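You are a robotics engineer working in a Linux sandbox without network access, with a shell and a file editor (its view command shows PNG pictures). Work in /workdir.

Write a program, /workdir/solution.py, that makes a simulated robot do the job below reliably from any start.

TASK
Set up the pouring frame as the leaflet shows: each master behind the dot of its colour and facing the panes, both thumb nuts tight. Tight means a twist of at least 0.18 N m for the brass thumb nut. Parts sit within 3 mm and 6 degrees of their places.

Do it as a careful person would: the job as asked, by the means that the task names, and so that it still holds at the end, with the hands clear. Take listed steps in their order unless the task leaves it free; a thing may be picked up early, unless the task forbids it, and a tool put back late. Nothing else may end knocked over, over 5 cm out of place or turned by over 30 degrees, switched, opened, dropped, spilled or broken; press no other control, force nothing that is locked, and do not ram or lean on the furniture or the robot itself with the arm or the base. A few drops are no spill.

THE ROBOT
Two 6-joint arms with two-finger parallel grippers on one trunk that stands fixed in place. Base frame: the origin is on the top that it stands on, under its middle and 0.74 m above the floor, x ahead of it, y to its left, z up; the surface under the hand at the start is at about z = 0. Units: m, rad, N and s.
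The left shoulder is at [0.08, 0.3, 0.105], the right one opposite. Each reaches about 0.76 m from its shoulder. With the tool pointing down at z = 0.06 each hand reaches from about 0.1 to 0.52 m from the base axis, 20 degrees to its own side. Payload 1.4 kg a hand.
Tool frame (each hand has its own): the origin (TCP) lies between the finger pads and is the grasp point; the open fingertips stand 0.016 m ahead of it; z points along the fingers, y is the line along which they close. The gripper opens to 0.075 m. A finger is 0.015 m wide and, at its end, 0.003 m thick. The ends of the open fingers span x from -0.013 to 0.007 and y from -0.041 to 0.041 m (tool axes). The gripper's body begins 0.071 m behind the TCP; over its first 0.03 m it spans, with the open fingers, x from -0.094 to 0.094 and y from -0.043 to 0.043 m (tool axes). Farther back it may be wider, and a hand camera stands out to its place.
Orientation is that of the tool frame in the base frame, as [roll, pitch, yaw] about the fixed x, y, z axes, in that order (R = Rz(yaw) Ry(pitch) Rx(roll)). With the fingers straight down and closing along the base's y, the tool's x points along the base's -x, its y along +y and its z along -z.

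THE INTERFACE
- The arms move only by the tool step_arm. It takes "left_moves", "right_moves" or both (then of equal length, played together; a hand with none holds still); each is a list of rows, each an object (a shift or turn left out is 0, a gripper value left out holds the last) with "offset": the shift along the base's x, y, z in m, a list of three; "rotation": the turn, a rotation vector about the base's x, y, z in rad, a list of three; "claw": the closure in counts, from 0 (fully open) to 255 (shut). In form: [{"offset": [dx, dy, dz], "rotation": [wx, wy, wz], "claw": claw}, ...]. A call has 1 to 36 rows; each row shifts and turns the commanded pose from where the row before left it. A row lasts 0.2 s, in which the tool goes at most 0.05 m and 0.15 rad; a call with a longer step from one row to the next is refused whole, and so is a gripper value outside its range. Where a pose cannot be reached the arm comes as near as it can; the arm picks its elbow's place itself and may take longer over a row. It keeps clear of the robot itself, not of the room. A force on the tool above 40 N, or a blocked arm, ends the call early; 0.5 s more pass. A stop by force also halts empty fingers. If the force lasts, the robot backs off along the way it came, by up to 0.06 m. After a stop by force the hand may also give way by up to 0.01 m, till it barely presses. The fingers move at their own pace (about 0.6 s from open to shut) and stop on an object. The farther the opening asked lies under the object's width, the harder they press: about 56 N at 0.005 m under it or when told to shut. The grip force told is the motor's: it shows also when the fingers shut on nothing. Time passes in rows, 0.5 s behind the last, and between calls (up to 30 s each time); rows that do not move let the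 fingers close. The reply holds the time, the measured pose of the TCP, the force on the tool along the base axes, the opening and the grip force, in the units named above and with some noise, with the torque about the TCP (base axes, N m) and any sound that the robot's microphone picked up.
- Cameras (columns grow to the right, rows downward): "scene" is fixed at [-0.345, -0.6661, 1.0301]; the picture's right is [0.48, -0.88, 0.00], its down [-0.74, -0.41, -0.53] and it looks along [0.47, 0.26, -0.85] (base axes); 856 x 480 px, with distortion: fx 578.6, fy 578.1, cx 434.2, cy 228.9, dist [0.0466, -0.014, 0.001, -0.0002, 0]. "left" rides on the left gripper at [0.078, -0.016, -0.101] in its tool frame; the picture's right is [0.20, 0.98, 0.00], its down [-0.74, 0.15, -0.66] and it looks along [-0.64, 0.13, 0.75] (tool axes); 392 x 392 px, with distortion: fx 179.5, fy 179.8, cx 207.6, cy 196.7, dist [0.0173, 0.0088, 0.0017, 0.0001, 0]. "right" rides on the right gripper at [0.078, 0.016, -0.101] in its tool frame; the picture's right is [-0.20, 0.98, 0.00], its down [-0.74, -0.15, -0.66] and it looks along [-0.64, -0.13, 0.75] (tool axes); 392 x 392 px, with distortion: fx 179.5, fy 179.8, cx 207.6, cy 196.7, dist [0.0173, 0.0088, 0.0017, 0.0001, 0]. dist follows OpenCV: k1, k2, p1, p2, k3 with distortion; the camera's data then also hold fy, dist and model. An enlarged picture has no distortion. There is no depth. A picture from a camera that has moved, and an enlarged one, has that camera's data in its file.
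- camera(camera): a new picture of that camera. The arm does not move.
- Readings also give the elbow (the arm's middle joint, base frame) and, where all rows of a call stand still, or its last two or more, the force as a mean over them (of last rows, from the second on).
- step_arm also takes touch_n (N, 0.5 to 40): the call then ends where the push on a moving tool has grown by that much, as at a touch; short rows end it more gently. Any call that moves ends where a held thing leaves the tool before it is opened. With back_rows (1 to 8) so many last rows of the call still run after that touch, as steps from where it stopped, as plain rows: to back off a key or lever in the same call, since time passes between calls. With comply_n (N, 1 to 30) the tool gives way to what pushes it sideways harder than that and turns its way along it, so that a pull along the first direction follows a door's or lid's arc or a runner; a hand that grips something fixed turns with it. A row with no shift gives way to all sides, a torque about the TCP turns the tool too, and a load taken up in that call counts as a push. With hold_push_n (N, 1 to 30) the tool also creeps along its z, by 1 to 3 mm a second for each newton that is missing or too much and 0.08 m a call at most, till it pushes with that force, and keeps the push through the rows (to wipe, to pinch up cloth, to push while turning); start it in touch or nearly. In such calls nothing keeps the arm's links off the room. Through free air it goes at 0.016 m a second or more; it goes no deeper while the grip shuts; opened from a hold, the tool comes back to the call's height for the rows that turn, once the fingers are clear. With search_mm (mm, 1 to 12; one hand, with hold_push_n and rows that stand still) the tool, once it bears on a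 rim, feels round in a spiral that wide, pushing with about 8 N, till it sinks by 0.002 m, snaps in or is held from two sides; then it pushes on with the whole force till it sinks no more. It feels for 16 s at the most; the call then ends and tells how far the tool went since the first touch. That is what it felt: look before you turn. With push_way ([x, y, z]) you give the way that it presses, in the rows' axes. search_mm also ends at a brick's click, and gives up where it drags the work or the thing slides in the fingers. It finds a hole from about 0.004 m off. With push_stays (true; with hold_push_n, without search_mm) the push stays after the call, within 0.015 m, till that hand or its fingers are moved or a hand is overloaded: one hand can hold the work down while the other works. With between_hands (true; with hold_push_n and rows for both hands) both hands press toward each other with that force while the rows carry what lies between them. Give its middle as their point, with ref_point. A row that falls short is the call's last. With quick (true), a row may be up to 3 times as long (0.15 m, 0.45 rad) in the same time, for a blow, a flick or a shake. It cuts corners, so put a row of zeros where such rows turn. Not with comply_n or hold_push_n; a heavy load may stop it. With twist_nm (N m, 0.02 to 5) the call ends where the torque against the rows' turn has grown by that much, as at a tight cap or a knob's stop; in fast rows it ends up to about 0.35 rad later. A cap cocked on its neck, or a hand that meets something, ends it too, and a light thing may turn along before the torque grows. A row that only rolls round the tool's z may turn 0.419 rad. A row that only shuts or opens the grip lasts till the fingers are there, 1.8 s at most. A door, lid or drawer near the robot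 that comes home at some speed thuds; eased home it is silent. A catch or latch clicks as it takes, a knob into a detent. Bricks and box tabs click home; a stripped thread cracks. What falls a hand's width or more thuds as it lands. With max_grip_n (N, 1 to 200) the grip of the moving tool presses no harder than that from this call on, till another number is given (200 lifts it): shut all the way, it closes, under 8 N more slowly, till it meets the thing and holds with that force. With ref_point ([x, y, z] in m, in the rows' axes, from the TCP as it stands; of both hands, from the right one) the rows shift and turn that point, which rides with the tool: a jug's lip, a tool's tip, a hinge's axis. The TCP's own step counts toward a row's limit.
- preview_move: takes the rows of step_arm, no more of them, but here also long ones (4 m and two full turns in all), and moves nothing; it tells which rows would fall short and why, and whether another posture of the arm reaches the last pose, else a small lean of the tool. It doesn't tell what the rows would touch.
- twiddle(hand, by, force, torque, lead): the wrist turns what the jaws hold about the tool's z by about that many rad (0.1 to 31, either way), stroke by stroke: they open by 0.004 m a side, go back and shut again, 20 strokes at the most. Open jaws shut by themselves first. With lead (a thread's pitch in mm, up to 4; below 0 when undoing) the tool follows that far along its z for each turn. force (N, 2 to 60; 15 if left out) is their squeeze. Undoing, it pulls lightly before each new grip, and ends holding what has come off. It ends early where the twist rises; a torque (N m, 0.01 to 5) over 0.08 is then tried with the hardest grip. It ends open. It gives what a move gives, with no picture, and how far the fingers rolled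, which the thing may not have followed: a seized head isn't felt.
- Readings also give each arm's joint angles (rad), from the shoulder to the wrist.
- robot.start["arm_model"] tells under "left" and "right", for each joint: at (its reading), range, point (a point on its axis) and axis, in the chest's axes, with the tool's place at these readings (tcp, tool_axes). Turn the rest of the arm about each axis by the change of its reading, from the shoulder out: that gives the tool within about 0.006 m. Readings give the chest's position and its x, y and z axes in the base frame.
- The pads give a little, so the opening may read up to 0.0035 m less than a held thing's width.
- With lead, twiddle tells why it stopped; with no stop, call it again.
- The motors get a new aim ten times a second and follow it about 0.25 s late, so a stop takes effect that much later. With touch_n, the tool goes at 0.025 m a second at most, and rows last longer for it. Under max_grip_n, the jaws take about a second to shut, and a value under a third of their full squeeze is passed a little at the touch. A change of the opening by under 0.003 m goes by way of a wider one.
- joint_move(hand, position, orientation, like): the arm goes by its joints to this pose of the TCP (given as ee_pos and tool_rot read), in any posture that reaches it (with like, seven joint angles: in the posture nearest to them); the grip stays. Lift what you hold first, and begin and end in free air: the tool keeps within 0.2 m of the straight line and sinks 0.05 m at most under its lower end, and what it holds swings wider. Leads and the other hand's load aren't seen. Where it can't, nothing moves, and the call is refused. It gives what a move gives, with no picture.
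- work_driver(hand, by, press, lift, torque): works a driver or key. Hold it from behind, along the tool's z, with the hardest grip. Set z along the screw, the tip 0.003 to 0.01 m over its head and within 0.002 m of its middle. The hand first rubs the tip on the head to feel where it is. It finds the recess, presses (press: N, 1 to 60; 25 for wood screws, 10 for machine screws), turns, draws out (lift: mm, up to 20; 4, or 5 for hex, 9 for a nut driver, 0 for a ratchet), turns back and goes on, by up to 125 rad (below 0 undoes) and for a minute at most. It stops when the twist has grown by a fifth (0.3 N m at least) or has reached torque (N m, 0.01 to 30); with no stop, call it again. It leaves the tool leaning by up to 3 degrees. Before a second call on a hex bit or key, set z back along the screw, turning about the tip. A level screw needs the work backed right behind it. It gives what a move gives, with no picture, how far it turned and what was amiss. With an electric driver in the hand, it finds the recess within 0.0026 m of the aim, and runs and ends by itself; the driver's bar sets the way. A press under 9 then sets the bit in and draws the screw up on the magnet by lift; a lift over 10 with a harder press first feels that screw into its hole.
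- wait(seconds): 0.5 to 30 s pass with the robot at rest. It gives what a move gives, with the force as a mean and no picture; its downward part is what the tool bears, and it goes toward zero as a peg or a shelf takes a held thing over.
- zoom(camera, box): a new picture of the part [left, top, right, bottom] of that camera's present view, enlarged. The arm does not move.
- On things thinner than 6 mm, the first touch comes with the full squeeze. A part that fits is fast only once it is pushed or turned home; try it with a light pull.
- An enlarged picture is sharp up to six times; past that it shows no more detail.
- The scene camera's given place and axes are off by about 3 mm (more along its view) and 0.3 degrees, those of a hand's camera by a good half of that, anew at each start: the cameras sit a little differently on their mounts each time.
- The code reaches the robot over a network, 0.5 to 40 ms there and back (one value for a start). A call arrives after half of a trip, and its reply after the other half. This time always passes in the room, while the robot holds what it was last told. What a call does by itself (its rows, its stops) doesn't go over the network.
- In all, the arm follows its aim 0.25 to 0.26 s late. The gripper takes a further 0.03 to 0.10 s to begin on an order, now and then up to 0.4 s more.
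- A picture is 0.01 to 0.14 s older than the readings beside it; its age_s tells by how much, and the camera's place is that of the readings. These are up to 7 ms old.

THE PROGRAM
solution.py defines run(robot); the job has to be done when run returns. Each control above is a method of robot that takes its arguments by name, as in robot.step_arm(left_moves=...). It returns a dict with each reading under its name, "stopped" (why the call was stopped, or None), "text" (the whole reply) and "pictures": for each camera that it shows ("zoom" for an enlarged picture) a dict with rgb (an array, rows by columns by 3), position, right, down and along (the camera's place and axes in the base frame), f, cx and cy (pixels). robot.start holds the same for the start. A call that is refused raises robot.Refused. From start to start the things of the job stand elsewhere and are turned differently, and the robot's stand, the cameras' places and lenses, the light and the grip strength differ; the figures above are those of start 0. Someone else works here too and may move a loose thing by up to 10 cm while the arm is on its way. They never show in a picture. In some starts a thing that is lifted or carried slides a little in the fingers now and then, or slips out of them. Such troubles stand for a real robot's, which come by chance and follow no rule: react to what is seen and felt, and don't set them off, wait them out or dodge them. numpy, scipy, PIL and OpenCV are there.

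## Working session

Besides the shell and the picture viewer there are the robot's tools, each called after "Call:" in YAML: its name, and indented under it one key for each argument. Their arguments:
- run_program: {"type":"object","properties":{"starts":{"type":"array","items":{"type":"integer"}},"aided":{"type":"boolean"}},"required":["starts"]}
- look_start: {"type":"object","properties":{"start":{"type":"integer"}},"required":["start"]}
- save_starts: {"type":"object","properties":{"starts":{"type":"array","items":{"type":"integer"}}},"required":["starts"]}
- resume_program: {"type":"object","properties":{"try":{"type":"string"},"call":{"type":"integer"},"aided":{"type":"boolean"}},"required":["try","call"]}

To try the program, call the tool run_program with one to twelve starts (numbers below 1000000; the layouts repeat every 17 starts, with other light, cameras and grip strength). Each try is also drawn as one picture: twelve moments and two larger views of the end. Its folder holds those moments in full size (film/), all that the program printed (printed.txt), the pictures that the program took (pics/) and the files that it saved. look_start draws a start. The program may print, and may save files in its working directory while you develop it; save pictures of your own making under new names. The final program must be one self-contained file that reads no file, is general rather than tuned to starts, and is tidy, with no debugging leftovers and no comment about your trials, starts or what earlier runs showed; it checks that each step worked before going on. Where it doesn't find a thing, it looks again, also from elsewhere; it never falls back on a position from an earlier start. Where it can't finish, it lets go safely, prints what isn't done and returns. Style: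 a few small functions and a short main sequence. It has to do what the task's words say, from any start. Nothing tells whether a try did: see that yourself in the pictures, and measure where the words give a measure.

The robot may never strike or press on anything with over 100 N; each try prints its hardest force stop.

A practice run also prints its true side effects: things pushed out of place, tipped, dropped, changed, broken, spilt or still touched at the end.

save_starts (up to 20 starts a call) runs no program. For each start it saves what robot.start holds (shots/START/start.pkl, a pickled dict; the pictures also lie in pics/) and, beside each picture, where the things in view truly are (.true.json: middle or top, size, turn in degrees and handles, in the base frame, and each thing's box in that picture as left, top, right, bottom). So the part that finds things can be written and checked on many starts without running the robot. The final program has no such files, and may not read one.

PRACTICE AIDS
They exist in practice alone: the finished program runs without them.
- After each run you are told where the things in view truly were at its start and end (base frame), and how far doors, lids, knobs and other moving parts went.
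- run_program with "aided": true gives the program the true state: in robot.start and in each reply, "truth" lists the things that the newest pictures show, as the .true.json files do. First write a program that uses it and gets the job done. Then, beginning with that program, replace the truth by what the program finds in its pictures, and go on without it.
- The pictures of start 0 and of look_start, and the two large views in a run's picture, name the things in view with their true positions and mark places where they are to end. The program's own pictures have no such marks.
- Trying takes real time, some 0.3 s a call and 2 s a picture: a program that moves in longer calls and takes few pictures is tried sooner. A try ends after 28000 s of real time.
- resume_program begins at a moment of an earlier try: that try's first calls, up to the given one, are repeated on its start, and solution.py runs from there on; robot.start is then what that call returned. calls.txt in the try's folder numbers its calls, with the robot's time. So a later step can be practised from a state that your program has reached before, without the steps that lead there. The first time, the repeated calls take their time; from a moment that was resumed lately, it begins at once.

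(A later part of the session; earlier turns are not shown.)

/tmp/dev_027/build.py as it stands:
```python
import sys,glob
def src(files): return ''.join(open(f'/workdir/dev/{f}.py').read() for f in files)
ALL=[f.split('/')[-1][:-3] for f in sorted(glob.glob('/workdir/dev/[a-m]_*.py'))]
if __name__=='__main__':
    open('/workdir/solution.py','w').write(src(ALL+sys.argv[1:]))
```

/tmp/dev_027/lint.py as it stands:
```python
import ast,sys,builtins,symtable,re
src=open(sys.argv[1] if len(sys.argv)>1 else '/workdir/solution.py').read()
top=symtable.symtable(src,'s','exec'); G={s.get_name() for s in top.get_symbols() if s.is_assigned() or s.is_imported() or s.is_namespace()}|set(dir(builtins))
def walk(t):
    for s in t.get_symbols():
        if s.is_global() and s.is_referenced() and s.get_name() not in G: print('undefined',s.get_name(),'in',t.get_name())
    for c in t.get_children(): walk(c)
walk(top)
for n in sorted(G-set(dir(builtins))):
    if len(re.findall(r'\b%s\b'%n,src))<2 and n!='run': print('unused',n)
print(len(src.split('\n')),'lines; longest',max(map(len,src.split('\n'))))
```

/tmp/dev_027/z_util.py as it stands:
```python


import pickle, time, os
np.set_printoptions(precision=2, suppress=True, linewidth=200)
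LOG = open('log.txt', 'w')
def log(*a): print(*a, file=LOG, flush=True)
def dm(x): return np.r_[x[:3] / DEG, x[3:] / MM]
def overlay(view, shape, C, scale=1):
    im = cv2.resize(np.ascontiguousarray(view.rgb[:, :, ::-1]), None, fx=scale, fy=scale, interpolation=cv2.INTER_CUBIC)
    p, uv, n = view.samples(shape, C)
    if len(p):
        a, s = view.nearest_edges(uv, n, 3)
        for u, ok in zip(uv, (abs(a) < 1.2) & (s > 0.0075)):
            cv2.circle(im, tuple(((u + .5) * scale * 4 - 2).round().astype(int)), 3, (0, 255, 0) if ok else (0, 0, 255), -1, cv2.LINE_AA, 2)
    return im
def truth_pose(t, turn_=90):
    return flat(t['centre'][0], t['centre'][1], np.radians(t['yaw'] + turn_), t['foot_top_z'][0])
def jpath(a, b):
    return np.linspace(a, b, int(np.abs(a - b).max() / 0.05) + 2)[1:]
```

```bash
cd /workdir; cat dev/e_arm.py | grep -v "^$"
```

```text
# ---------------------------------------------------------------- cameras and arms
MOUNTS = {"left": pose(turn([-0.59938, -0.48795, 1.30454]), (0.07772, -0.016, -0.10148)),
          "right": pose(turn([-0.51501, -0.63291, 1.69051]), (0.07733, 0.01608, -0.1011))}
FULLY_OPEN = 0.075
class Camera:
    """The fixed camera."""
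    doubt = spread(0.3, 3)
    def __init__(self, robot, name):
        self.robot, self.name, self.wide = robot, name, View(robot.start["pictures"][name])
    @property
    def pose(self):
        return self.wide.T
    @property
    def eye(self):
        return self.pose
    def screens(self):
        return []
    def view(self, points=None, margin=0.0):
        """A new picture, enlarged round the points (base frame); None where they are out of sight."""
        size = np.array(self.wide.rgb.shape[1::-1])
        low, high = np.zeros(2), size
        if points is not None:
            points = act(inv(self.eye), points)
            uv, scale = self.wide.pixels(points), self.wide.f / np.median(norm(points, axis=1))
            low, high = np.maximum(uv.min(0) - margin * scale, 0), np.minimum(uv.max(0) + margin * scale, size)
            if (high - low).min() < 4:
                return None
            half = np.minimum(np.maximum(high - low, size * max(1 / 6, scale * MM / 4)), size) / 2
            middle = np.clip((low + high) / 2, half, size - half)
            low, high = middle - half, middle + half
        reply = self.robot.zoom(camera=self.name, box=[int(round(v)) for v in (*low, *high)])
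        return View(reply["pictures"]["zoom"])
class Arm(Camera):
    """One arm with its hand camera. Its pose is the tool's true pose, as far as that is known."""
    known = sure = True
    def __init__(self, robot, name):
        super().__init__(robot, name)
        self.truth, self.mount, self.load, self.mishaps = Calibration(BASES[name]), MOUNTS[name], None, []
        self.note(robot.start)
        self.aim, self.fell_short = self.read, False
    @property
    def pose(self):
        return self.truth.tool(self.q)
    @property
    def eye(self):
        return self.pose @ self.mount
    @property
    def doubt(self):
        count = len(self.truth.sightings)
        return spread(4, 15) if count == 0 else spread(1.5, 8) if count < 4 else spread(0.4, 3)
    def screens(self):
        return [(FINGER, self.pose @ np.diag([1, s, 1, 1]) @ shift(y=self.width / 2)) for s in (1, -1)]
    def note(self, reply):
        turned = Rotation.from_euler("xyz", reply[self.name + "_tool_rot"]).as_matrix()
        self.read = pose(turned, reply[self.name + "_ee_pos"] - BASES[self.name])
        self.q, self.width, self.reply = inverse(self.read), reply[self.name + "_gripper_width"], reply
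    def send(self, rows, **options):
        """Plays the rows; False where a call ended early."""
        for k in range(0, len(rows), 36):
            try:
                self.note(self.robot.step_arm(**{self.name + "_moves": rows[k:k + 36]}, **options))
            except self.robot.Refused as refusal:
                self.aim = self.read
                raise Trouble("a move was refused (%s)" % refusal)
            self.fell_short = any("out of reach" in key for key in self.reply)
            if self.reply["stopped"] or self.fell_short:
                self.aim = self.read
                break
        if self.load and (self.width < 1.5 * MM or "left the tool" in (self.reply["stopped"] or "")):
            part, self.load = self.load, None
            part.lose()
            raise Trouble("the %s slipped out of the fingers" % part.name)
        return not (self.reply["stopped"] or self.fell_short)
    def follow(self, path, pace=0.04, trust=1.0, **options):
        """Goes through the joint angles, in straight lines; trust is the share of the last miss to make up for."""
        poses = [nudge(self.aim, trust * offset(self.aim, self.read)), *forward(np.atleast_2d(path))[0]]
        steps = offset(np.array(poses[:-1]), np.array(poses[1:]))
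        lengths = np.maximum(norm(steps[:, :3], axis=1) / (2.6 * pace), norm(steps[:, 3:], axis=1) / pace) + 1e-6
        ends = np.r_[0, np.cumsum(lengths)]
        t = np.linspace(0, 1, int(ends[-1] * 1.25) + 2)
        marks = np.interp(t - 0.25 * np.sin(2 * np.pi * t) / (2 * np.pi), ends / ends[-1], np.arange(len(ends)))
        legs = np.minimum(marks.astype(int), len(steps) - 1)
        stops = [nudge(poses[k], (m - k) * steps[k]) for m, k in zip(marks, legs)]
        self.aim = stops[-1]
        return self.send([{"offset": (B - A)[:3, 3].tolist(), "rotation": turn_vector(B[:3, :3] @ A[:3, :3].T).tolist()}
                          for A, B in zip(stops, stops[1:])], **options)
    def glide(self, T, pace=0.02, trust=0.6, **options):
        return self.follow(self.truth.joints(T), pace, trust, **options)
    def settle(self, T, tolerance=1 * MM):
        """Goes straight to T and corrects until the tool is there; a posture that is not reached is shunned for a while."""
        first = 0.6 if norm(offset(self.aim, self.read)[3:]) < 3 * MM else 1.0
        for trust in (first, 0.7, 0.6, 0.5, 0.5, 0.4, 0.4, 0.4, 0.3, 0.3):
            self.glide(T, trust=trust)
            miss = offset(T, self.pose)
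            if norm(miss[3:]) < tolerance and norm(miss[:3]) < tolerance * 8:
                break
        arrived = norm(miss[3:]) < tolerance + 2 * MM
        self.mishaps += [self.truth.joints(T)] * (not arrived)
        if self.fell_short and norm(miss[3:]) > 8 * MM:
            raise Trouble("the %s arm cannot take the posture" % self.name)
        return arrived
    def set_jaws(self, width):
        self.send([{"claw": int(round(255 * np.clip(1 - width / FULLY_OPEN, 0, 1)))}])
    def shut_on(self, width):
        """Shuts the fingers; tells whether they hold something of that width."""
        self.set_jaws(0)
        return max(width - 5 * MM, 1.5 * MM) < self.width < width + 3 * MM
```

```bash
cd /workdir; grep -c "\.model\b" dev/[a-k]_*.py | grep -v ":0"; sed -i 's/\.truth\b/.model/g' dev/[a-k]_*.py dev/y_aid.py dev/lib.py dev/fake.py dev/fuzz.py dev/mkdrop.py dev/y_drop.py dev/z_util.py; python3 dev/build.py; python3 dev/lint.py; grep -n -i "truth" solution.py; timeout 100 python3 -u dev/fuzz.py 0.05 3 9 2>&1 | cut -c1-120 | grep -v "^Trying"; rm -rf /tmp/dev_028; cp -r dev /tmp/dev_028; cp solution.py /tmp/solution_028.py
```

```text
1900 lines; longest 144
--- seed 3
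The pouring frame is set up.
{'watch_load': 2, 'is_in_a_haunt': 1, 'is_seen_from_above': 1, 'tighten': 2, 'height_error': 2, 'set_down': 1} 7s
--- seed 9
The pouring frame is set up.
{'watch_load': 2, 'is_in_a_haunt': 1, 'is_seen_from_above': 1, 'tighten': 4, 'height_error': 4, 'set_down': 2, 'detour':
```

Call:
run_program:
  starts: [85,86,87,88,89,90,91,92,93,94,95,96]
  aided: false

```text
start 85: the program ran to its end; ended at 1873 s after 1269 calls; force stops 0; side effects: none; picture: runs/028_start85/film.png
truly, at the start (base frame, m): pouring frame middle [0.26, -0.265, 0.056], turned -87.0 degrees; brass sprue former middle [0.051, -0.441, 0.011], turned -60.0 degrees; silver signet master middle [0.263, -0.589, 0.026], turned -86.0 degrees; brass sprue former middle [0.106, -0.666, 0.011], turned 41.0 degrees; gold band master middle [0.257, -0.501, 0.025], turned -86.0 degrees; brass sprue former middle [0.422, -0.74, 0.011], turned -14.0 degrees; copper stone master middle [0.267, -0.633, 0.029], turned -86.0 degrees; brass sprue former middle [0.048, -0.511, 0.011], turned -15.0 degrees; teal heart master middle [0.26, -0.545, 0.025], turned -86.0 degrees; aluminium divider middle [0.273, -0.068, 0.044], turned 6.0 degrees; aluminium divider middle [0.328, -0.062, 0.044], turned 6.0 degrees; clear pane middle [0.355, -0.584, 0.04], turned -90.0 degrees; clear pane middle [0.397, -0.585, 0.04], turned -90.0 degrees; blue top plate middle [0.378, -0.325, 0.005], turned -98.0 degrees; brass thumb nut middle [0.216, -0.706, 0.008], turned -89.0 degrees; brass thumb nut middle [0.265, -0.721, 0.008], turned -31.0 degrees
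truly, at the end (base frame, m): pouring frame middle [0.26, -0.265, 0.056], turned -87.0 degrees; brass sprue former middle [0.257, -0.19, 0.02], turned -42.0 degrees; silver signet master middle [0.257, -0.19, 0.043], turned 94.0 degrees; aluminium divider middle [0.258, -0.215, 0.046], turned -88.0 degrees; clear pane middle [0.275, -0.265, 0.051], turned 93.0 degrees; clear pane middle [0.246, -0.267, 0.051], turned 93.0 degrees; blue top plate middle [0.26, -0.265, 0.091], turned -87.0 degrees; brass thumb nut middle [0.255, -0.156, 0.104], turned -87.0 degrees; green signet pattern middle [0.212, 0.525, 0.026], turned 0.0 degrees; green signet pattern middle [0.212, 0.445, 0.026], turned 0.0 degrees; green signet pattern middle [0.212, 0.405, 0.026], turned 0.0 degrees; master board middle [0.238, -0.569, 0.007], turned -86.0 degrees; pattern board middle [0.232, 0.485, 0.007], turned -90.0 degrees; long wax trunk middle [0.342, 0.445, 0.029], turned -90.0 degrees; brass strainer middle [0.14, -0.895, 0.024], turned -90.0 degrees; sprue board middle [0.342, 0.445, 0.007], turned -90.0 degrees
The pouring frame is set up.

start 86: the program ran to its end; ended at 2072 s after 1383 calls; force stops 0; side effects: none; picture: runs/028_start86/film.png
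truly, at the start (base frame, m): pouring frame middle [0.319, 0.085, 0.056], turned -94.0 degrees; brass sprue former middle [0.418, 0.068, 0.01], turned -24.0 degrees; silver signet master middle [0.315, -0.202, 0.026], turned -95.0 degrees; brass sprue former middle [0.352, -0.43, 0.011], turned 116.0 degrees; gold band master middle [0.323, -0.114, 0.025], turned -95.0 degrees; brass sprue former middle [0.491, -0.131, 0.011], turned 92.0 degrees; copper stone master middle [0.311, -0.245, 0.029], turned -95.0 degrees; brass sprue former middle [0.123, -0.191, 0.011], turned -151.0 degrees; teal heart master middle [0.319, -0.158, 0.025], turned -95.0 degrees; aluminium divider middle [0.295, 0.306, 0.044], turned -5.0 degrees; aluminium divider middle [0.349, 0.301, 0.044], turned -5.0 degrees; aluminium divider middle [0.404, 0.296, 0.044], turned -5.0 degrees; clear pane middle [0.385, -0.224, 0.04], turned -88.0 degrees; clear pane middle [0.427, -0.223, 0.04], turned -88.0 degrees; blue top plate middle [0.416, 0.037, 0.005], turned -93.0 degrees; brass thumb nut middle [0.278, -0.398, 0.008], turned -67.0 degrees
truly, at the end (base frame, m): pouring frame middle [0.318, 0.085, 0.056], turned -94.0 degrees; brass sprue former middle [0.316, 0.061, 0.02], turned 35.0 degrees; brass sprue former middle [0.313, 0.01, 0.02], turned 102.0 degrees; aluminium divider middle [0.319, 0.085, 0.046], turned -94.0 degrees; aluminium divider middle [0.315, 0.035, 0.046], turned -94.0 degrees; aluminium divider middle [0.322, 0.135, 0.046], turned -94.0 degrees; clear pane middle [0.304, 0.085, 0.051], turned -94.0 degrees; clear pane middle [0.333, 0.083, 0.051], turned -94.0 degrees; blue top plate middle [0.318, 0.085, 0.091], turned -94.0 degrees; brass thumb nut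 middle [0.31, -0.024, 0.104], turned 72.0 degrees; brass thumb nut middle [0.327, 0.194, 0.104], turned -7.0 degrees; valve spring middle [0.19, -0.593, 0.026], turned -90.0 degrees; valve parts board middle [0.262, -0.569, 0.01], turned -90.0 degrees; wax runner middle [0.279, 0.505, 0.009], turned -90.0 degrees; wax runner middle [0.279, 0.404, 0.009], turned -70.0 degrees; knurled gland nut middle [0.338, -0.569, 0.042], turned -90.0 degrees
Trying again, as a former may be out of its hole.
The pouring frame is set up.

start 87: the program ran to its end; ended at 1621 s after 1074 calls; force stops 0; side effects: none; picture: runs/028_start87/film.png
truly, at the start (base frame, m): pouring frame middle [0.339, 0.187, 0.056], turned -90.0 degrees; brass sprue former middle [0.109, 0.024, 0.011], turned -154.0 degrees; silver signet master middle [0.316, -0.117, 0.026], turned -90.0 degrees; brass sprue former middle [0.259, 0.034, 0.011], turned 39.0 degrees; gold band master middle [0.316, -0.029, 0.025], turned -90.0 degrees; brass sprue former middle [0.314, 0.03, 0.011], turned 122.0 degrees; copper stone master middle [0.316, -0.161, 0.029], turned -90.0 degrees; brass sprue former middle [0.078, -0.093, 0.011], turned -65.0 degrees; teal heart master middle [0.316, -0.073, 0.025], turned -90.0 degrees; aluminium divider middle [0.3, 0.391, 0.044], turned 4.0 degrees; aluminium divider middle [0.355, 0.395, 0.044], turned 4.0 degrees; aluminium divider middle [0.41, 0.399, 0.044], turned 4.0 degrees; clear pane middle [0.404, -0.101, 0.04], turned -72.0 degrees; clear pane middle [0.444, -0.088, 0.04], turned -72.0 degrees; blue top plate middle [0.46, 0.182, 0.005], turned -90.0 degrees; brass thumb nut middle [0.386, -0.25, 0.008], turned -51.0 degrees
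truly, at the end (base frame, m): pouring frame middle [0.339, 0.187, 0.056], turned -90.0 degrees; brass sprue former middle [0.339, 0.162, 0.02], turned -63.0 degrees; brass sprue former middle [0.339, 0.212, 0.02], turned 98.0 degrees; gold band master middle [0.339, 0.212, 0.042], turned -90.0 degrees; brass sprue former middle [0.339, 0.262, 0.02], turned -164.0 degrees; copper stone master middle [0.339, 0.161, 0.046], turned -90.0 degrees; teal heart master middle [0.339, 0.113, 0.042], turned -90.0 degrees; aluminium divider middle [0.339, 0.237, 0.046], turned -90.0 degrees; aluminium divider middle [0.339, 0.187, 0.046], turned -90.0 degrees; aluminium divider middle [0.339, 0.137, 0.046], turned -90.0 degrees; clear pane middle [0.325, 0.187, 0.051], turned -90.0 degrees; clear pane middle [0.353, 0.188, 0.051], turned -90.0 degrees; blue top plate middle [0.339, 0.186, 0.091], turned -90.0 degrees; brass thumb nut middle [0.339, 0.078, 0.104], turned -42.0 degrees; brass thumb nut middle [0.339, 0.296, 0.104], turned -49.0 degrees; valve parts board middle [0.262, -0.469, 0.01], turned -90.0 degrees
The pouring frame is set up.

start 88: the program ran to its end; ended at 5138 s after 3805 calls; force stops 0; side effects: none; picture: runs/028_start88/film.png
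truly, at the start (base frame, m): pouring frame middle [0.331, 0.064, 0.056], turned -95.0 degrees; brass sprue former middle [0.323, -0.41, 0.011], turned 168.0 degrees; silver signet master middle [0.317, -0.232, 0.026], turned -90.0 degrees; brass sprue former middle [0.408, -0.428, 0.011], turned 30.0 degrees; gold band master middle [0.317, -0.144, 0.025], turned -90.0 degrees; brass sprue former middle [0.119, -0.136, 0.011], turned -43.0 degrees; copper stone master middle [0.317, -0.276, 0.029], turned -90.0 degrees; brass sprue former middle [0.531, -0.251, 0.011], turned 89.0 degrees; teal heart master middle [0.317, -0.188, 0.025], turned -90.0 degrees; aluminium divider middle [0.254, 0.296, 0.044], turned -18.0 degrees; aluminium divider middle [0.306, 0.279, 0.044], turned -18.0 degrees; aluminium divider middle [0.358, 0.262, 0.044], turned -18.0 degrees; clear pane middle [0.397, -0.213, 0.04], turned -87.0 degrees; clear pane middle [0.439, -0.21, 0.04], turned -87.0 degrees; blue top plate middle [0.432, 0.038, 0.005], turned -88.0 degrees; brass thumb nut middle [0.238, -0.367, 0.008], turned 64.0 degrees
truly, at the end (base frame, m): pouring frame middle [0.331, 0.064, 0.056], turned -95.0 degrees; silver signet master middle [0.338, 0.14, 0.043], turned -94.0 degrees; gold band master middle [0.333, 0.089, 0.042], turned -95.0 degrees; copper stone master middle [0.329, 0.04, 0.046], turned -95.0 degrees; teal heart master middle [0.326, -0.011, 0.042], turned -95.0 degrees; aluminium divider middle [0.331, 0.065, 0.046], turned -95.0 degrees; aluminium divider middle [0.335, 0.114, 0.046], turned -95.0 degrees; aluminium divider middle [0.327, 0.015, 0.046], turned -95.0 degrees; clear pane middle [0.409, -0.204, 0.046], turned -85.0 degrees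; clear pane middle [0.317, 0.066, 0.051], turned -95.0 degrees; blue top plate middle [0.432, 0.038, 0.005], turned -88.0 degrees; brass thumb nut middle [0.238, -0.367, 0.008], turned 64.0 degrees; brass thumb nut middle [0.288, -0.359, 0.008], turned -77.0 degrees; brass strainer middle [0.19, -0.545, 0.024], turned -90.0 degrees; valve spring middle [0.19, -0.593, 0.026], turned -90.0 degrees; valve plunger middle [0.238, -0.545, 0.035], turned -90.0 degrees
Trying again, as the frame is not where it was seen.
Trying again, as the pane slipped out of the fingers.
Trying again, as the pane does not go in.
Trying again, as the pane does not go in.
Trying again, as the pane does not go in.
Trying again, as the pane does not go in.
Trying again, as the pane does not go in.
Stopped, as the pane does not go in. Not done: 1 x pane, 1 x plate, 2 x nut, tightening the nuts.
The hands could not be cleared as planned, as the pane does not go in.

start 89: the program ran to its end; ended at 1766 s after 1247 calls; force stops 0; side effects: none; picture: runs/028_start89/film.png
truly, at the start (base frame, m): pouring frame middle [0.346, 0.177, 0.056], turned -95.0 degrees; brass sprue former middle [0.519, -0.187, 0.011], turned 146.0 degrees; silver signet master middle [0.315, -0.101, 0.026], turned -85.0 degrees; brass sprue former middle [0.13, -0.09, 0.011], turned -171.0 degrees; gold band master middle [0.308, -0.014, 0.025], turned -85.0 degrees; brass sprue former middle [0.24, 0.11, 0.011], turned -81.0 degrees; copper stone master middle [0.319, -0.145, 0.029], turned -85.0 degrees; brass sprue former middle [0.165, 0.092, 0.011], turned -11.0 degrees; teal heart master middle [0.312, -0.057, 0.025], turned -85.0 degrees; aluminium divider middle [0.341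, 0.39, 0.044], turned -11.0 degrees; aluminium divider middle [0.395, 0.38, 0.044], turned -11.0 degrees; aluminium divider middle [0.449, 0.369, 0.044], turned -11.0 degrees; clear pane middle [0.388, -0.1, 0.04], turned -94.0 degrees; clear pane middle [0.43, -0.104, 0.04], turned -94.0 degrees; blue top plate middle [0.468, 0.189, 0.005], turned -89.0 degrees; brass thumb nut middle [0.131, -0.157, 0.008], turned -117.0 degrees
truly, at the end (base frame, m): pouring frame middle [0.346, 0.178, 0.056], turned -95.0 degrees; brass sprue former middle [0.343, 0.152, 0.02], turned 76.0 degrees; aluminium divider middle [0.351, 0.227, 0.046], turned -95.0 degrees; aluminium divider middle [0.341, 0.128, 0.046], turned -95.0 degrees; aluminium divider middle [0.346, 0.178, 0.046], turned -95.0 degrees; clear pane middle [0.36, 0.177, 0.051], turned -95.0 degrees; clear pane middle [0.332, 0.179, 0.051], turned -95.0 degrees; blue top plate middle [0.346, 0.177, 0.091], turned -96.0 degrees; brass thumb nut middle [0.356, 0.286, 0.104], turned -22.0 degrees; brass thumb nut middle [0.336, 0.069, 0.104], turned -96.0 degrees; brass strainer middle [0.19, -0.445, 0.024], turned -90.0 degrees; red seal bush middle [0.238, -0.493, 0.024], turned -90.0 degrees; valve plunger middle [0.238, -0.445, 0.035], turned -90.0 degrees; valve parts board middle [0.262, -0.469, 0.01], turned -90.0 degrees; wax runner middle [0.279, 0.504, 0.009], turned -70.0 degrees; white heater cartridge middle [0.286, -0.493, 0.026], turned -90.0 degrees
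The pouring frame is set up.

start 90: the program ran to its end; ended at 1658 s after 1101 calls; force stops 0; side effects: none; picture: runs/028_start90/film.png
truly, at the start (base frame, m): pouring frame middle [0.29, 0.046, 0.056], turned -88.0 degrees; brass sprue former middle [0.334, -0.313, 0.011], turned 119.0 degrees; silver signet master middle [0.3, -0.22, 0.026], turned -97.0 degrees; brass sprue former middle [0.174, 0.054, 0.011], turned -148.0 degrees; gold band master middle [0.311, -0.132, 0.025], turned -97.0 degrees; brass sprue former middle [0.489, -0.321, 0.011], turned 100.0 degrees; copper stone master middle [0.295, -0.263, 0.029], turned -97.0 degrees; brass sprue former middle [0.445, 0.014, 0.011], turned -34.0 degrees; teal heart master middle [0.306, -0.176, 0.025], turned -97.0 degrees; aluminium divider middle [0.25, 0.236, 0.044], turned -2.0 degrees; aluminium divider middle [0.305, 0.234, 0.044], turned -2.0 degrees; aluminium divider middle [0.36, 0.232, 0.044], turned -2.0 degrees; clear pane middle [0.454, -0.179, 0.04], turned -86.0 degrees; clear pane middle [0.496, -0.177, 0.04], turned -86.0 degrees; blue top plate middle [0.47, 0.238, 0.005], turned 84.0 degrees; brass thumb nut middle [0.155, -0.213, 0.008], turned 144.0 degrees
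truly, at the end (base frame, m): pouring frame middle [0.29, 0.046, 0.056], turned -88.0 degrees; silver signet master middle [0.287, 0.122, 0.043], turned -88.0 degrees; gold band master middle [0.289, 0.072, 0.042], turned -88.0 degrees; copper stone master middle [0.29, 0.021, 0.046], turned -87.0 degrees; teal heart master middle [0.293, -0.029, 0.042], turned -88.0 degrees; aluminium divider middle [0.29, 0.046, 0.046], turned 93.0 degrees; aluminium divider middle [0.292, -0.004, 0.046], turned 93.0 degrees; clear pane middle [0.276, 0.045, 0.051], turned -88.0 degrees; clear pane middle [0.305, 0.047, 0.051], turned -88.0 degrees; blue top plate middle [0.29, 0.047, 0.091], turned 92.0 degrees; brass thumb nut middle [0.294, -0.063, 0.104], turned 91.0 degrees; brass thumb nut middle [0.286, 0.155, 0.104], turned 57.0 degrees; brass strainer middle [0.19, -0.545, 0.024], turned -90.0 degrees; valve spring middle [0.19, -0.593, 0.026], turned -90.0 degrees; valve plunger middle [0.238, -0.545, 0.035], turned -90.0 degrees; red seal bush middle [0.238, -0.593, 0.024], turned -90.0 degrees
The pouring frame is set up.

start 91: the program ran to its end; ended at 1892 s after 1310 calls; force stops 0; side effects: none; picture: runs/028_start91/film.png
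truly, at the start (base frame, m): pouring frame middle [0.312, 0.089, 0.056], turned -87.0 degrees; silver signet master middle [0.333, -0.224, 0.026], turned -88.0 degrees; brass sprue former middle [0.395, 0.052, 0.011], turned 115.0 degrees; gold band master middle [0.329, -0.136, 0.025], turned -88.0 degrees; brass sprue former middle [0.207, -0.063, 0.011], turned -109.0 degrees; copper stone master middle [0.335, -0.268, 0.029], turned -88.0 degrees; brass sprue former middle [0.12, -0.137, 0.011], turned -31.0 degrees; teal heart master middle [0.331, -0.18, 0.025], turned -88.0 degrees; aluminium divider middle [0.279, 0.283, 0.044], turned 5.0 degrees; aluminium divider middle [0.334, 0.288, 0.044], turned 5.0 degrees; aluminium divider middle [0.388, 0.293, 0.044], turned 5.0 degrees; clear pane middle [0.428, -0.221, 0.04], turned -85.0 degrees; clear pane middle [0.469, -0.218, 0.04], turned -85.0 degrees; blue top plate middle [0.447, 0.07, 0.005], turned -90.0 degrees; brass thumb nut middle [0.269, -0.33, 0.008], turned -117.0 degrees; brass thumb nut middle [0.332, -0.375, 0.008], turned -99.0 degrees
truly, at the end (base frame, m): pouring frame middle [0.312, 0.089, 0.056], turned -87.0 degrees; brass sprue former middle [0.313, 0.064, 0.02], turned 52.0 degrees; silver signet master middle [0.307, 0.163, 0.043], turned -87.0 degrees; gold band master middle [0.31, 0.114, 0.042], turned -87.0 degrees; aluminium divider middle [0.312, 0.089, 0.046], turned 94.0 degrees; aluminium divider middle [0.309, 0.139, 0.046], turned 93.0 degrees; aluminium divider middle [0.315, 0.039, 0.046], turned 93.0 degrees; clear pane middle [0.327, 0.09, 0.051], turned -87.0 degrees; clear pane middle [0.297, 0.088, 0.051], turned -87.0 degrees; blue top plate middle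 [0.312, 0.088, 0.091], turned -87.0 degrees; brass thumb nut middle [0.305, 0.198, 0.104], turned 179.0 degrees; brass thumb nut middle [0.318, -0.02, 0.104], turned -86.0 degrees; valve plunger middle [0.238, -0.545, 0.035], turned -90.0 degrees; wax runner middle [0.279, 0.505, 0.009], turned -90.0 degrees; valve parts board middle [0.262, -0.569, 0.01], turned -90.0 degrees; wax runner middle [0.279, 0.404, 0.009], turned -70.0 degrees
The pouring frame is set up.

start 92: the program ran to its end; ended at 1758 s after 1077 calls; force stops 0; side effects: none; picture: runs/028_start92/film.png
truly, at the start (base frame, m): pouring frame middle [0.322, 0.076, 0.056], turned -90.0 degrees; brass sprue former middle [0.494, 0.001, 0.011], turned -124.0 degrees; silver signet master middle [0.219, -0.197, 0.026], turned -97.0 degrees; brass sprue former middle [0.254, 0.11, 0.011], turned 16.0 degrees; gold band master middle [0.229, -0.11, 0.025], turned -97.0 degrees; brass sprue former middle [0.32, -0.383, 0.011], turned 94.0 degrees; copper stone master middle [0.213, -0.241, 0.029], turned -97.0 degrees; brass sprue former middle [0.54, -0.267, 0.011], turned 72.0 degrees; teal heart master middle [0.224, -0.154, 0.025], turned -97.0 degrees; aluminium divider middle [0.25, 0.308, 0.044], turned -6.0 degrees; aluminium divider middle [0.304, 0.303, 0.044], turned -6.0 degrees; aluminium divider middle [0.359, 0.297, 0.044], turned -6.0 degrees; clear pane middle [0.394, -0.189, 0.04], turned -98.0 degrees; clear pane middle [0.436, -0.196, 0.04], turned -98.0 degrees; blue top plate middle [0.427, 0.064, 0.005], turned -84.0 degrees; brass thumb nut middle [0.278, -0.323, 0.008], turned -16.0 degrees
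truly, at the end (base frame, m): pouring frame middle [0.322, 0.076, 0.056], turned -90.0 degrees; brass sprue former middle [0.322, 0.001, 0.02], turned -126.0 degrees; brass sprue former middle [0.323, 0.151, 0.02], turned 74.0 degrees; brass sprue former middle [0.323, 0.101, 0.02], turned -21.0 degrees; aluminium divider middle [0.323, 0.127, 0.046], turned -90.0 degrees; aluminium divider middle [0.323, 0.076, 0.046], turned -90.0 degrees; aluminium divider middle [0.322, 0.026, 0.046], turned -90.0 degrees; clear pane middle [0.337, 0.075, 0.051], turned -91.0 degrees; clear pane middle [0.308, 0.076, 0.051], turned -90.0 degrees; blue top plate middle [0.322, 0.076, 0.091], turned -90.0 degrees; brass thumb nut middle [0.322, -0.033, 0.104], turned -80.0 degrees; brass thumb nut middle [0.323, 0.185, 0.104], turned 0.0 degrees; valve parts board middle [0.262, -0.569, 0.01], turned -90.0 degrees; copper nozzle tip middle [0.286, -0.545, 0.03], turned -90.0 degrees; white heater cartridge middle [0.286, -0.593, 0.026], turned -90.0 degrees; wax runner middle [0.279, 0.505, 0.009], turned -90.0 degrees
Trying again, as the nut is not where it was seen.
The pouring frame is set up.

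start 93: the program ran to its end; ended at 1108 s after 769 calls; force stops 0; side effects: none; picture: runs/028_start93/film.png
truly, at the start (base frame, m): pouring frame middle [0.322, 0.177, 0.056], turned -92.0 degrees; brass sprue former middle [0.122, -0.054, 0.011], turned -81.0 degrees; silver signet master middle [0.331, -0.119, 0.026], turned -90.0 degrees; brass sprue former middle [0.398, 0.066, 0.011], turned 82.0 degrees; gold band master middle [0.331, -0.031, 0.025], turned -90.0 degrees; brass sprue former middle [0.242, 0.134, 0.011], turned 8.0 degrees; copper stone master middle [0.331, -0.163, 0.029], turned -90.0 degrees; brass sprue former middle [0.244, 0.038, 0.011], turned 54.0 degrees; teal heart master middle [0.331, -0.075, 0.025], turned -90.0 degrees; aluminium divider middle [0.314, 0.401, 0.044], turned 8.0 degrees; aluminium divider middle [0.369, 0.408, 0.044], turned 8.0 degrees; clear pane middle [0.398, -0.135, 0.04], turned -94.0 degrees; clear pane middle [0.44, -0.138, 0.04], turned -94.0 degrees; blue top plate middle [0.447, 0.17, 0.005], turned -90.0 degrees; brass thumb nut middle [0.282, -0.282, 0.008], turned -106.0 degrees; brass thumb nut middle [0.223, -0.191, 0.008], turned -100.0 degrees
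truly, at the end (base frame, m): pouring frame middle [0.322, 0.177, 0.056], turned -92.0 degrees; brass sprue former middle [0.323, 0.202, 0.02], turned 7.0 degrees; silver signet master middle [0.325, 0.252, 0.043], turned 88.0 degrees; brass sprue former middle [0.325, 0.252, 0.02], turned -86.0 degrees; gold band master middle [0.323, 0.202, 0.042], turned -92.0 degrees; brass sprue former middle [0.321, 0.151, 0.02], turned -174.0 degrees; copper stone master middle [0.321, 0.151, 0.046], turned -92.0 degrees; brass sprue former middle [0.32, 0.102, 0.02], turned -67.0 degrees; teal heart master middle [0.32, 0.102, 0.042], turned -92.0 degrees; aluminium divider middle [0.322, 0.177, 0.046], turned -92.0 degrees; aluminium divider middle [0.324, 0.227, 0.046], turned -92.0 degrees; aluminium divider middle [0.321, 0.127, 0.046], turned -92.0 degrees; clear pane middle [0.337, 0.177, 0.051], turned -92.0 degrees; clear pane middle [0.44, -0.139, 0.04], turned -94.0 degrees; blue top plate middle [0.447, 0.17, 0.005], turned -90.0 degrees; brass thumb nut middle [0.282, -0.282, 0.008], turned -106.0 degrees
Trying again, as no clear way for the left arm.
Trying again, as there is no room for the hand at the pane.
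Trying again, as there is no room for the hand at the pane.
Trying again, as there is no room for the hand at the pane.
Trying again, as there is no room for the hand at the pane.
Trying again, as there is no room for the hand at the pane.
Trying again, as there is no room for the hand at the pane.
Stopped, as there is no room for the hand at the pane. Not done: 1 x pane, 1 x plate, 2 x nut, tightening the nuts.

start 94: the program ran to its end; ended at 1655 s after 1140 calls; force stops 0; side effects: none; picture: runs/028_start94/film.png
truly, at the start (base frame, m): pouring frame middle [0.354, -0.017, 0.056], turned -87.0 degrees; brass sprue former middle [0.271, -0.129, 0.011], turned -107.0 degrees; silver signet master middle [0.247, -0.337, 0.026], turned -77.0 degrees; brass sprue former middle [0.454, -0.124, 0.011], turned 8.0 degrees; gold band master middle [0.228, -0.251, 0.025], turned -77.0 degrees; brass sprue former middle [0.383, -0.523, 0.011], turned -169.0 degrees; copper stone master middle [0.256, -0.38, 0.029], turned -77.0 degrees; brass sprue former middle [0.211, -0.07, 0.011], turned -159.0 degrees; teal heart master middle [0.237, -0.294, 0.025], turned -77.0 degrees; aluminium divider middle [0.149, 0.131, 0.044], turned -32.0 degrees; aluminium divider middle [0.195, 0.102, 0.044], turned -32.0 degrees; aluminium divider middle [0.242, 0.073, 0.044], turned -32.0 degrees; clear pane middle [0.391, -0.322, 0.04], turned -80.0 degrees; clear pane middle [0.432, -0.315, 0.04], turned -80.0 degrees; blue top plate middle [0.47, 0.038, 0.005], turned -95.0 degrees; brass thumb nut middle [0.412, -0.467, 0.008], turned -92.0 degrees
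truly, at the end (base frame, m): pouring frame middle [0.353, -0.017, 0.056], turned -87.0 degrees; silver signet master middle [0.35, 0.058, 0.043], turned 93.0 degrees; clear pane middle [0.339, -0.018, 0.051], turned 93.0 degrees; clear pane middle [0.368, -0.017, 0.051], turned 93.0 degrees; blue top plate middle [0.353, -0.016, 0.091], turned -87.0 degrees; brass thumb nut middle [0.359, -0.126, 0.104], turned -10.0 degrees; brass thumb nut middle [0.348, 0.092, 0.104], turned 5.0 degrees; brass strainer middle [0.19, -0.645, 0.024], turned -90.0 degrees; valve spring middle [0.19, -0.693, 0.026], turned -90.0 degrees; valve plunger middle [0.238, -0.645, 0.035], turned -90.0 degrees; green signet pattern middle [0.262, 0.655, 0.026], turned 0.0 degrees; red seal bush middle [0.238, -0.693, 0.024], turned -90.0 degrees; green signet pattern middle [0.262, 0.695, 0.026], turned 0.0 degrees; valve parts board middle [0.262, -0.669, 0.01], turned -90.0 degrees; copper nozzle tip middle [0.286, -0.645, 0.03], turned -90.0 degrees; master board middle [0.218, -0.321, 0.007], turned -77.0 degrees
The pouring frame is set up.

start 95: the program ran to its end; ended at 1735 s after 1185 calls; force stops 0; side effects: none; picture: runs/028_start95/film.png
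truly, at the start (base frame, m): pouring frame middle [0.36, 0.189, 0.056], turned -90.0 degrees; brass sprue former middle [0.463, 0.089, 0.011], turned 168.0 degrees; silver signet master middle [0.191, -0.078, 0.026], turned -71.0 degrees; brass sprue former middle [0.508, -0.16, 0.011], turned -169.0 degrees; gold band master middle [0.163, 0.005, 0.025], turned -71.0 degrees; brass sprue former middle [0.24, -0.23, 0.011], turned -56.0 degrees; copper stone master middle [0.206, -0.12, 0.029], turned -71.0 degrees; brass sprue former middle [0.552, -0.251, 0.011], turned -162.0 degrees; teal heart master middle [0.177, -0.037, 0.025], turned -71.0 degrees; aluminium divider middle [0.256, 0.394, 0.044], turned -15.0 degrees; aluminium divider middle [0.309, 0.379, 0.044], turned -15.0 degrees; clear pane middle [0.382, -0.088, 0.04], turned -86.0 degrees; clear pane middle [0.424, -0.085, 0.04], turned -86.0 degrees; blue top plate middle [0.477, 0.271, 0.005], turned 82.0 degrees; brass thumb nut middle [0.138, -0.225, 0.008], turned -57.0 degrees; brass thumb nut middle [0.289, -0.277, 0.008], turned -75.0 degrees
truly, at the end (base frame, m): pouring frame middle [0.36, 0.189, 0.056], turned -90.0 degrees; brass sprue former middle [0.36, 0.264, 0.02], turned -12.0 degrees; silver signet master middle [0.36, 0.262, 0.043], turned -90.0 degrees; brass sprue former middle [0.36, 0.164, 0.02], turned 146.0 degrees; gold band master middle [0.36, 0.215, 0.042], turned -90.0 degrees; copper stone master middle [0.359, 0.164, 0.046], turned -90.0 degrees; teal heart master middle [0.359, 0.114, 0.042], turned -90.0 degrees; aluminium divider middle [0.36, 0.239, 0.046], turned -90.0 degrees; aluminium divider middle [0.36, 0.139, 0.046], turned -90.0 degrees;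 aluminium divider middle [0.36, 0.189, 0.046], turned -90.0 degrees; clear pane middle [0.345, 0.19, 0.051], turned -90.0 degrees; clear pane middle [0.374, 0.19, 0.051], turned -90.0 degrees; blue top plate middle [0.36, 0.188, 0.091], turned -90.0 degrees; brass thumb nut middle [0.36, 0.298, 0.104], turned 177.0 degrees; brass thumb nut middle [0.36, 0.08, 0.104], turned 14.0 degrees; valve spring middle [0.19, -0.493, 0.026], turned -90.0 degrees
The pouring frame is set up.

start 96: the program ran to its end; ended at 1898 s after 1345 calls; force stops 0; side effects: none; picture: runs/028_start96/film.png
truly, at the start (base frame, m): pouring frame middle [0.346, 0.172, 0.056], turned -85.0 degrees; brass sprue former middle [0.492, -0.081, 0.011], turned -37.0 degrees; silver signet master middle [0.31, -0.09, 0.026], turned -86.0 degrees; brass sprue former middle [0.254, 0.218, 0.011], turned 93.0 degrees; gold band master middle [0.303, -0.002, 0.025], turned -86.0 degrees; brass sprue former middle [0.264, 0.137, 0.011], turned -39.0 degrees; copper stone master middle [0.314, -0.134, 0.029], turned -86.0 degrees; brass sprue former middle [0.189, -0.026, 0.011], turned -39.0 degrees; teal heart master middle [0.307, -0.046, 0.025], turned -86.0 degrees; aluminium divider middle [0.232, 0.382, 0.044], turned 7.0 degrees; aluminium divider middle [0.287, 0.388, 0.044], turned 7.0 degrees; aluminium divider middle [0.342, 0.395, 0.044], turned 7.0 degrees; clear pane middle [0.397, -0.107, 0.04], turned -92.0 degrees; clear pane middle [0.439, -0.109, 0.04], turned -92.0 degrees; blue top plate middle [0.455, 0.197, 0.005], turned -93.0 degrees; brass thumb nut middle [0.331, -0.257, 0.008], turned 57.0 degrees
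truly, at the end (base frame, m): pouring frame middle [0.346, 0.172, 0.056], turned -85.0 degrees; brass sprue former middle [0.348, 0.147, 0.02], turned -112.0 degrees; silver signet master middle [0.338, 0.247, 0.043], turned -85.0 degrees; brass sprue former middle [0.352, 0.097, 0.02], turned -66.0 degrees; gold band master middle [0.344, 0.196, 0.042], turned -84.0 degrees; brass sprue former middle [0.338, 0.247, 0.02], turned 12.0 degrees; copper stone master middle [0.348, 0.146, 0.046], turned -83.0 degrees; brass sprue former middle [0.344, 0.197, 0.02], turned 58.0 degrees; teal heart master middle [0.352, 0.097, 0.042], turned -85.0 degrees; aluminium divider middle [0.35, 0.122, 0.046], turned -84.0 degrees; aluminium divider middle [0.341, 0.222, 0.046], turned -85.0 degrees; aluminium divider middle [0.346, 0.172, 0.046], turned -84.0 degrees; clear pane middle [0.331, 0.171, 0.051], turned -85.0 degrees; clear pane middle [0.36, 0.172, 0.051], turned -85.0 degrees; blue top plate middle [0.345, 0.171, 0.091], turned -85.0 degrees; brass thumb nut middle [0.335, 0.28, 0.104], turned -152.0 degrees
The pouring frame is set up.
```

```bash
cd /workdir; ls runs/028_start93 runs/028_start93/film; ls runs/028_start93/pics | tail -6; tail -22 runs/028_start93/calls.txt | cut -c1-330
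```

```text
runs/028_start93:
calls.txt
film
film.png
pics
printed.txt
solution.py

runs/028_start93/film:
00_0s.png
01_45s.png
02_77s.png
03_133s.png
04_194s.png
05_252s.png
06_372s.png
07_462s.png
08_637s.png
09_869s.png
10_964s.png
11_1108s.png
786_zoom.json
786_zoom.png
789_zoom.json
789_zoom.png
790_zoom.json
790_zoom.png
748 1072.1 s step_arm
749 1073.2 s step_arm
750 1076.6 s step_arm
751 1082.5 s step_arm
752 1083.5 s step_arm
753 1085.3 s step_arm
754 1086.1 s step_arm
755 1086.8 s step_arm
756 1087.6 s step_arm
757 1088.3 s step_arm
758 1089.2 s step_arm
759 1089.9 s step_arm
760 1090.7 s step_arm
761 1091.4 s step_arm
762 1092.2 s step_arm
763 1093.0 s step_arm
764 1093.8 s step_arm
765 1094.6 s step_arm
766 1095.4 s step_arm
767 1096.2 s step_arm
768 1104.1 s step_arm
769 1107.6 s step_arm
```

View /workdir/runs/028_start93/film.png

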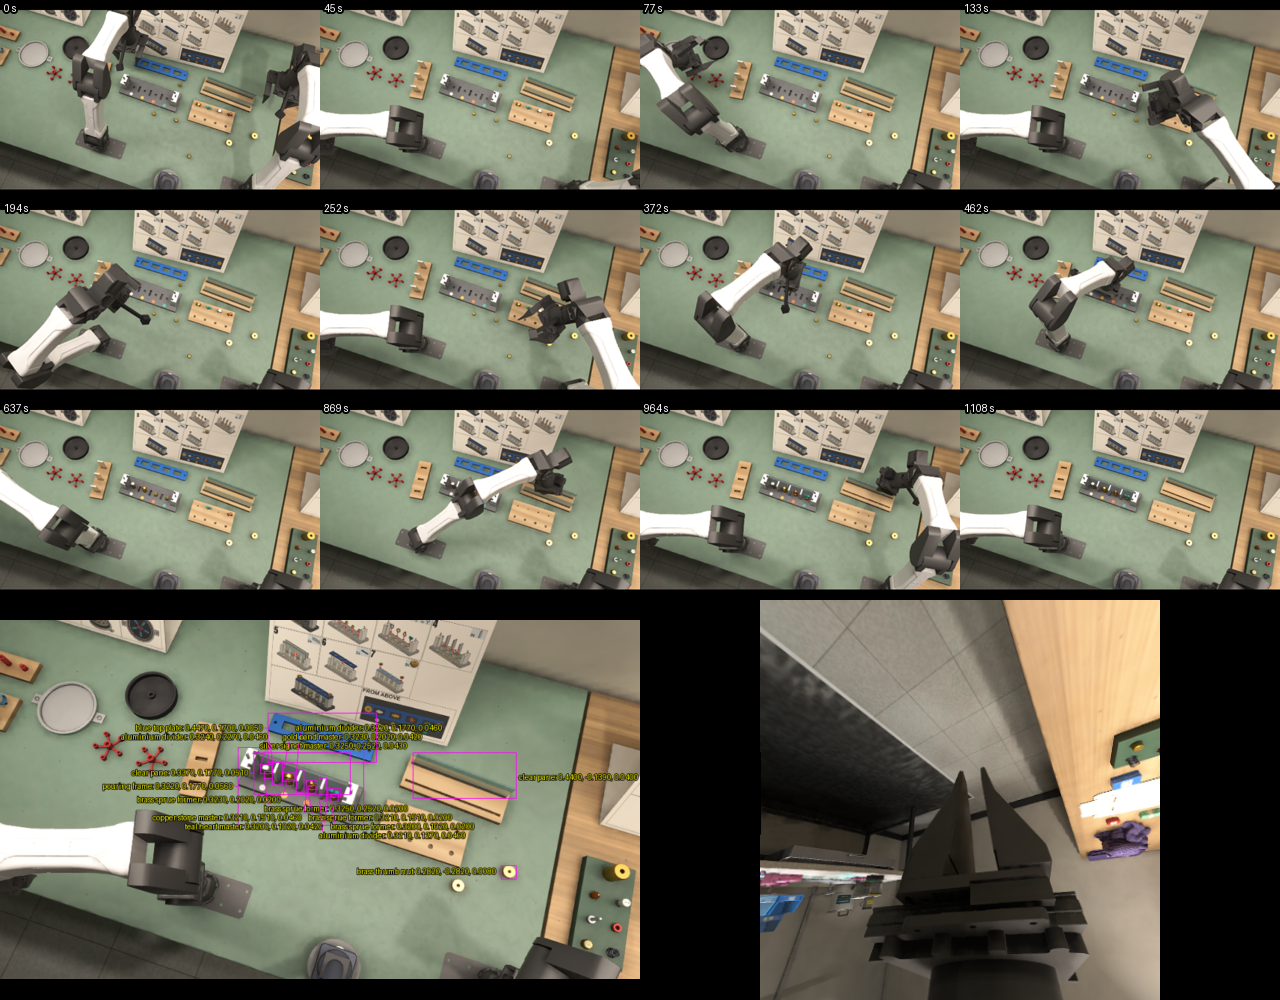

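```bash
cd /workdir; ls; wc -l dev/*.py solution.py; cat runs/028_start93/printed.txt; echo ----; cat runs/028_start88/printed.txt
```

```text
__pycache__
dev
pics
runs
shots
solution.py
start0
   194 dev/a_geom.py
   133 dev/b_vision.py
     5 dev/build.py
    24 dev/c1.py
    11 dev/c2.py
     8 dev/c3.py
    16 dev/c4.py
   123 dev/c_shapes.py
     7 dev/d1.py
     8 dev/d2.py
    28 dev/d3.py
    15 dev/d4.py
     6 dev/d5.py
    18 dev/d6.py
    17 dev/d7.py
    32 dev/d8.py
    94 dev/d_kin.py
   172 dev/e1.py
   133 dev/e_arm.py
     4 dev/ed.py
    15 dev/err1.py
    31 dev/err2.py
    32 dev/err3.py
    23 dev/ex0.py
     5 dev/ex1.py
    20 dev/ex2.py
    13 dev/ex3.py
    11 dev/f2.py
    16 dev/f3.py
    10 dev/f4.py
   238 dev/f_sight.py
    81 dev/fake.py
    88 dev/fit.py
    60 dev/fuzz.py
    17 dev/g.py
    17 dev/g2.py
    45 dev/g3.py
   173 dev/g_plan.py
    70 dev/geo.py
   222 dev/h_hands.py
   404 dev/i_find.py
   185 dev/k_main.py
    34 dev/kin.py
    10 dev/lags.py
     6 dev/lg.py
    42 dev/lib.py
    11 dev/lint.py
    13 dev/list.py
    98 dev/mkdrop.py
     7 dev/mm.py
    14 dev/mont.py
    22 dev/mv.py
    20 dev/ns.py
    16 dev/p1.py
    17 dev/p2.py
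    12 dev/q1.py
    15 dev/q2.py
     9 dev/s1.py
    23 dev/s2.py
    16 dev/s3.py
     6 dev/s4.py
    49 dev/shp.py
    20 dev/sl.py
    28 dev/sl2.py
     8 dev/sl3.py
    26 dev/sl4.py
    22 dev/sl5.py
    20 dev/sl6.py
    22 dev/sl7.py
    22 dev/sl8.py
    17 dev/sl9.py
    10 dev/sm.py
     9 dev/st.py
    15 dev/t1.py
    16 dev/t10.py
    19 dev/t11.py
    13 dev/t12.py
    14 dev/t2.py
    18 dev/t3.py
    11 dev/t4.py
    18 dev/t5.py
    20 dev/t6.py
    16 dev/t7.py
    12 dev/t8.py
    31 dev/t9.py
    11 dev/t_kin.py
    39 dev/t_plan.py
    12 dev/tl0.py
    10 dev/tl1.py
     7 dev/tl2.py
    14 dev/top.py
    37 dev/vis.py
     8 dev/w1.py
    12 dev/w2.py
    10 dev/w3.py
    18 dev/w4.py
    51 dev/x1.py
    13 dev/x2.py
    19 dev/x3.py
    15 dev/x4.py
    68 dev/x5.py
    23 dev/x_body.py
    94 dev/y_aid.py
    89 dev/y_drop.py
    27 dev/y_probe.py
    19 dev/z_util.py
  1899 solution.py
  6166 total
Trying again, as no clear way for the left arm.
Trying again, as there is no room for the hand at the pane.
Trying again, as there is no room for the hand at the pane.
Trying again, as there is no room for the hand at the pane.
Trying again, as there is no room for the hand at the pane.
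Trying again, as there is no room for the hand at the pane.
Trying again, as there is no room for the hand at the pane.
Stopped, as there is no room for the hand at the pane. Not done: 1 x pane, 1 x plate, 2 x nut, tightening the nuts.
----
Trying again, as the frame is not where it was seen.
Trying again, as the pane slipped out of the fingers.
Trying again, as the pane does not go in.
Trying again, as the pane does not go in.
Trying again, as the pane does not go in.
Trying again, as the pane does not go in.
Trying again, as the pane does not go in.
Stopped, as the pane does not go in. Not done: 1 x pane, 1 x plate, 2 x nut, tightening the nuts.
The hands could not be cleared as planned, as the pane does not go in.
```

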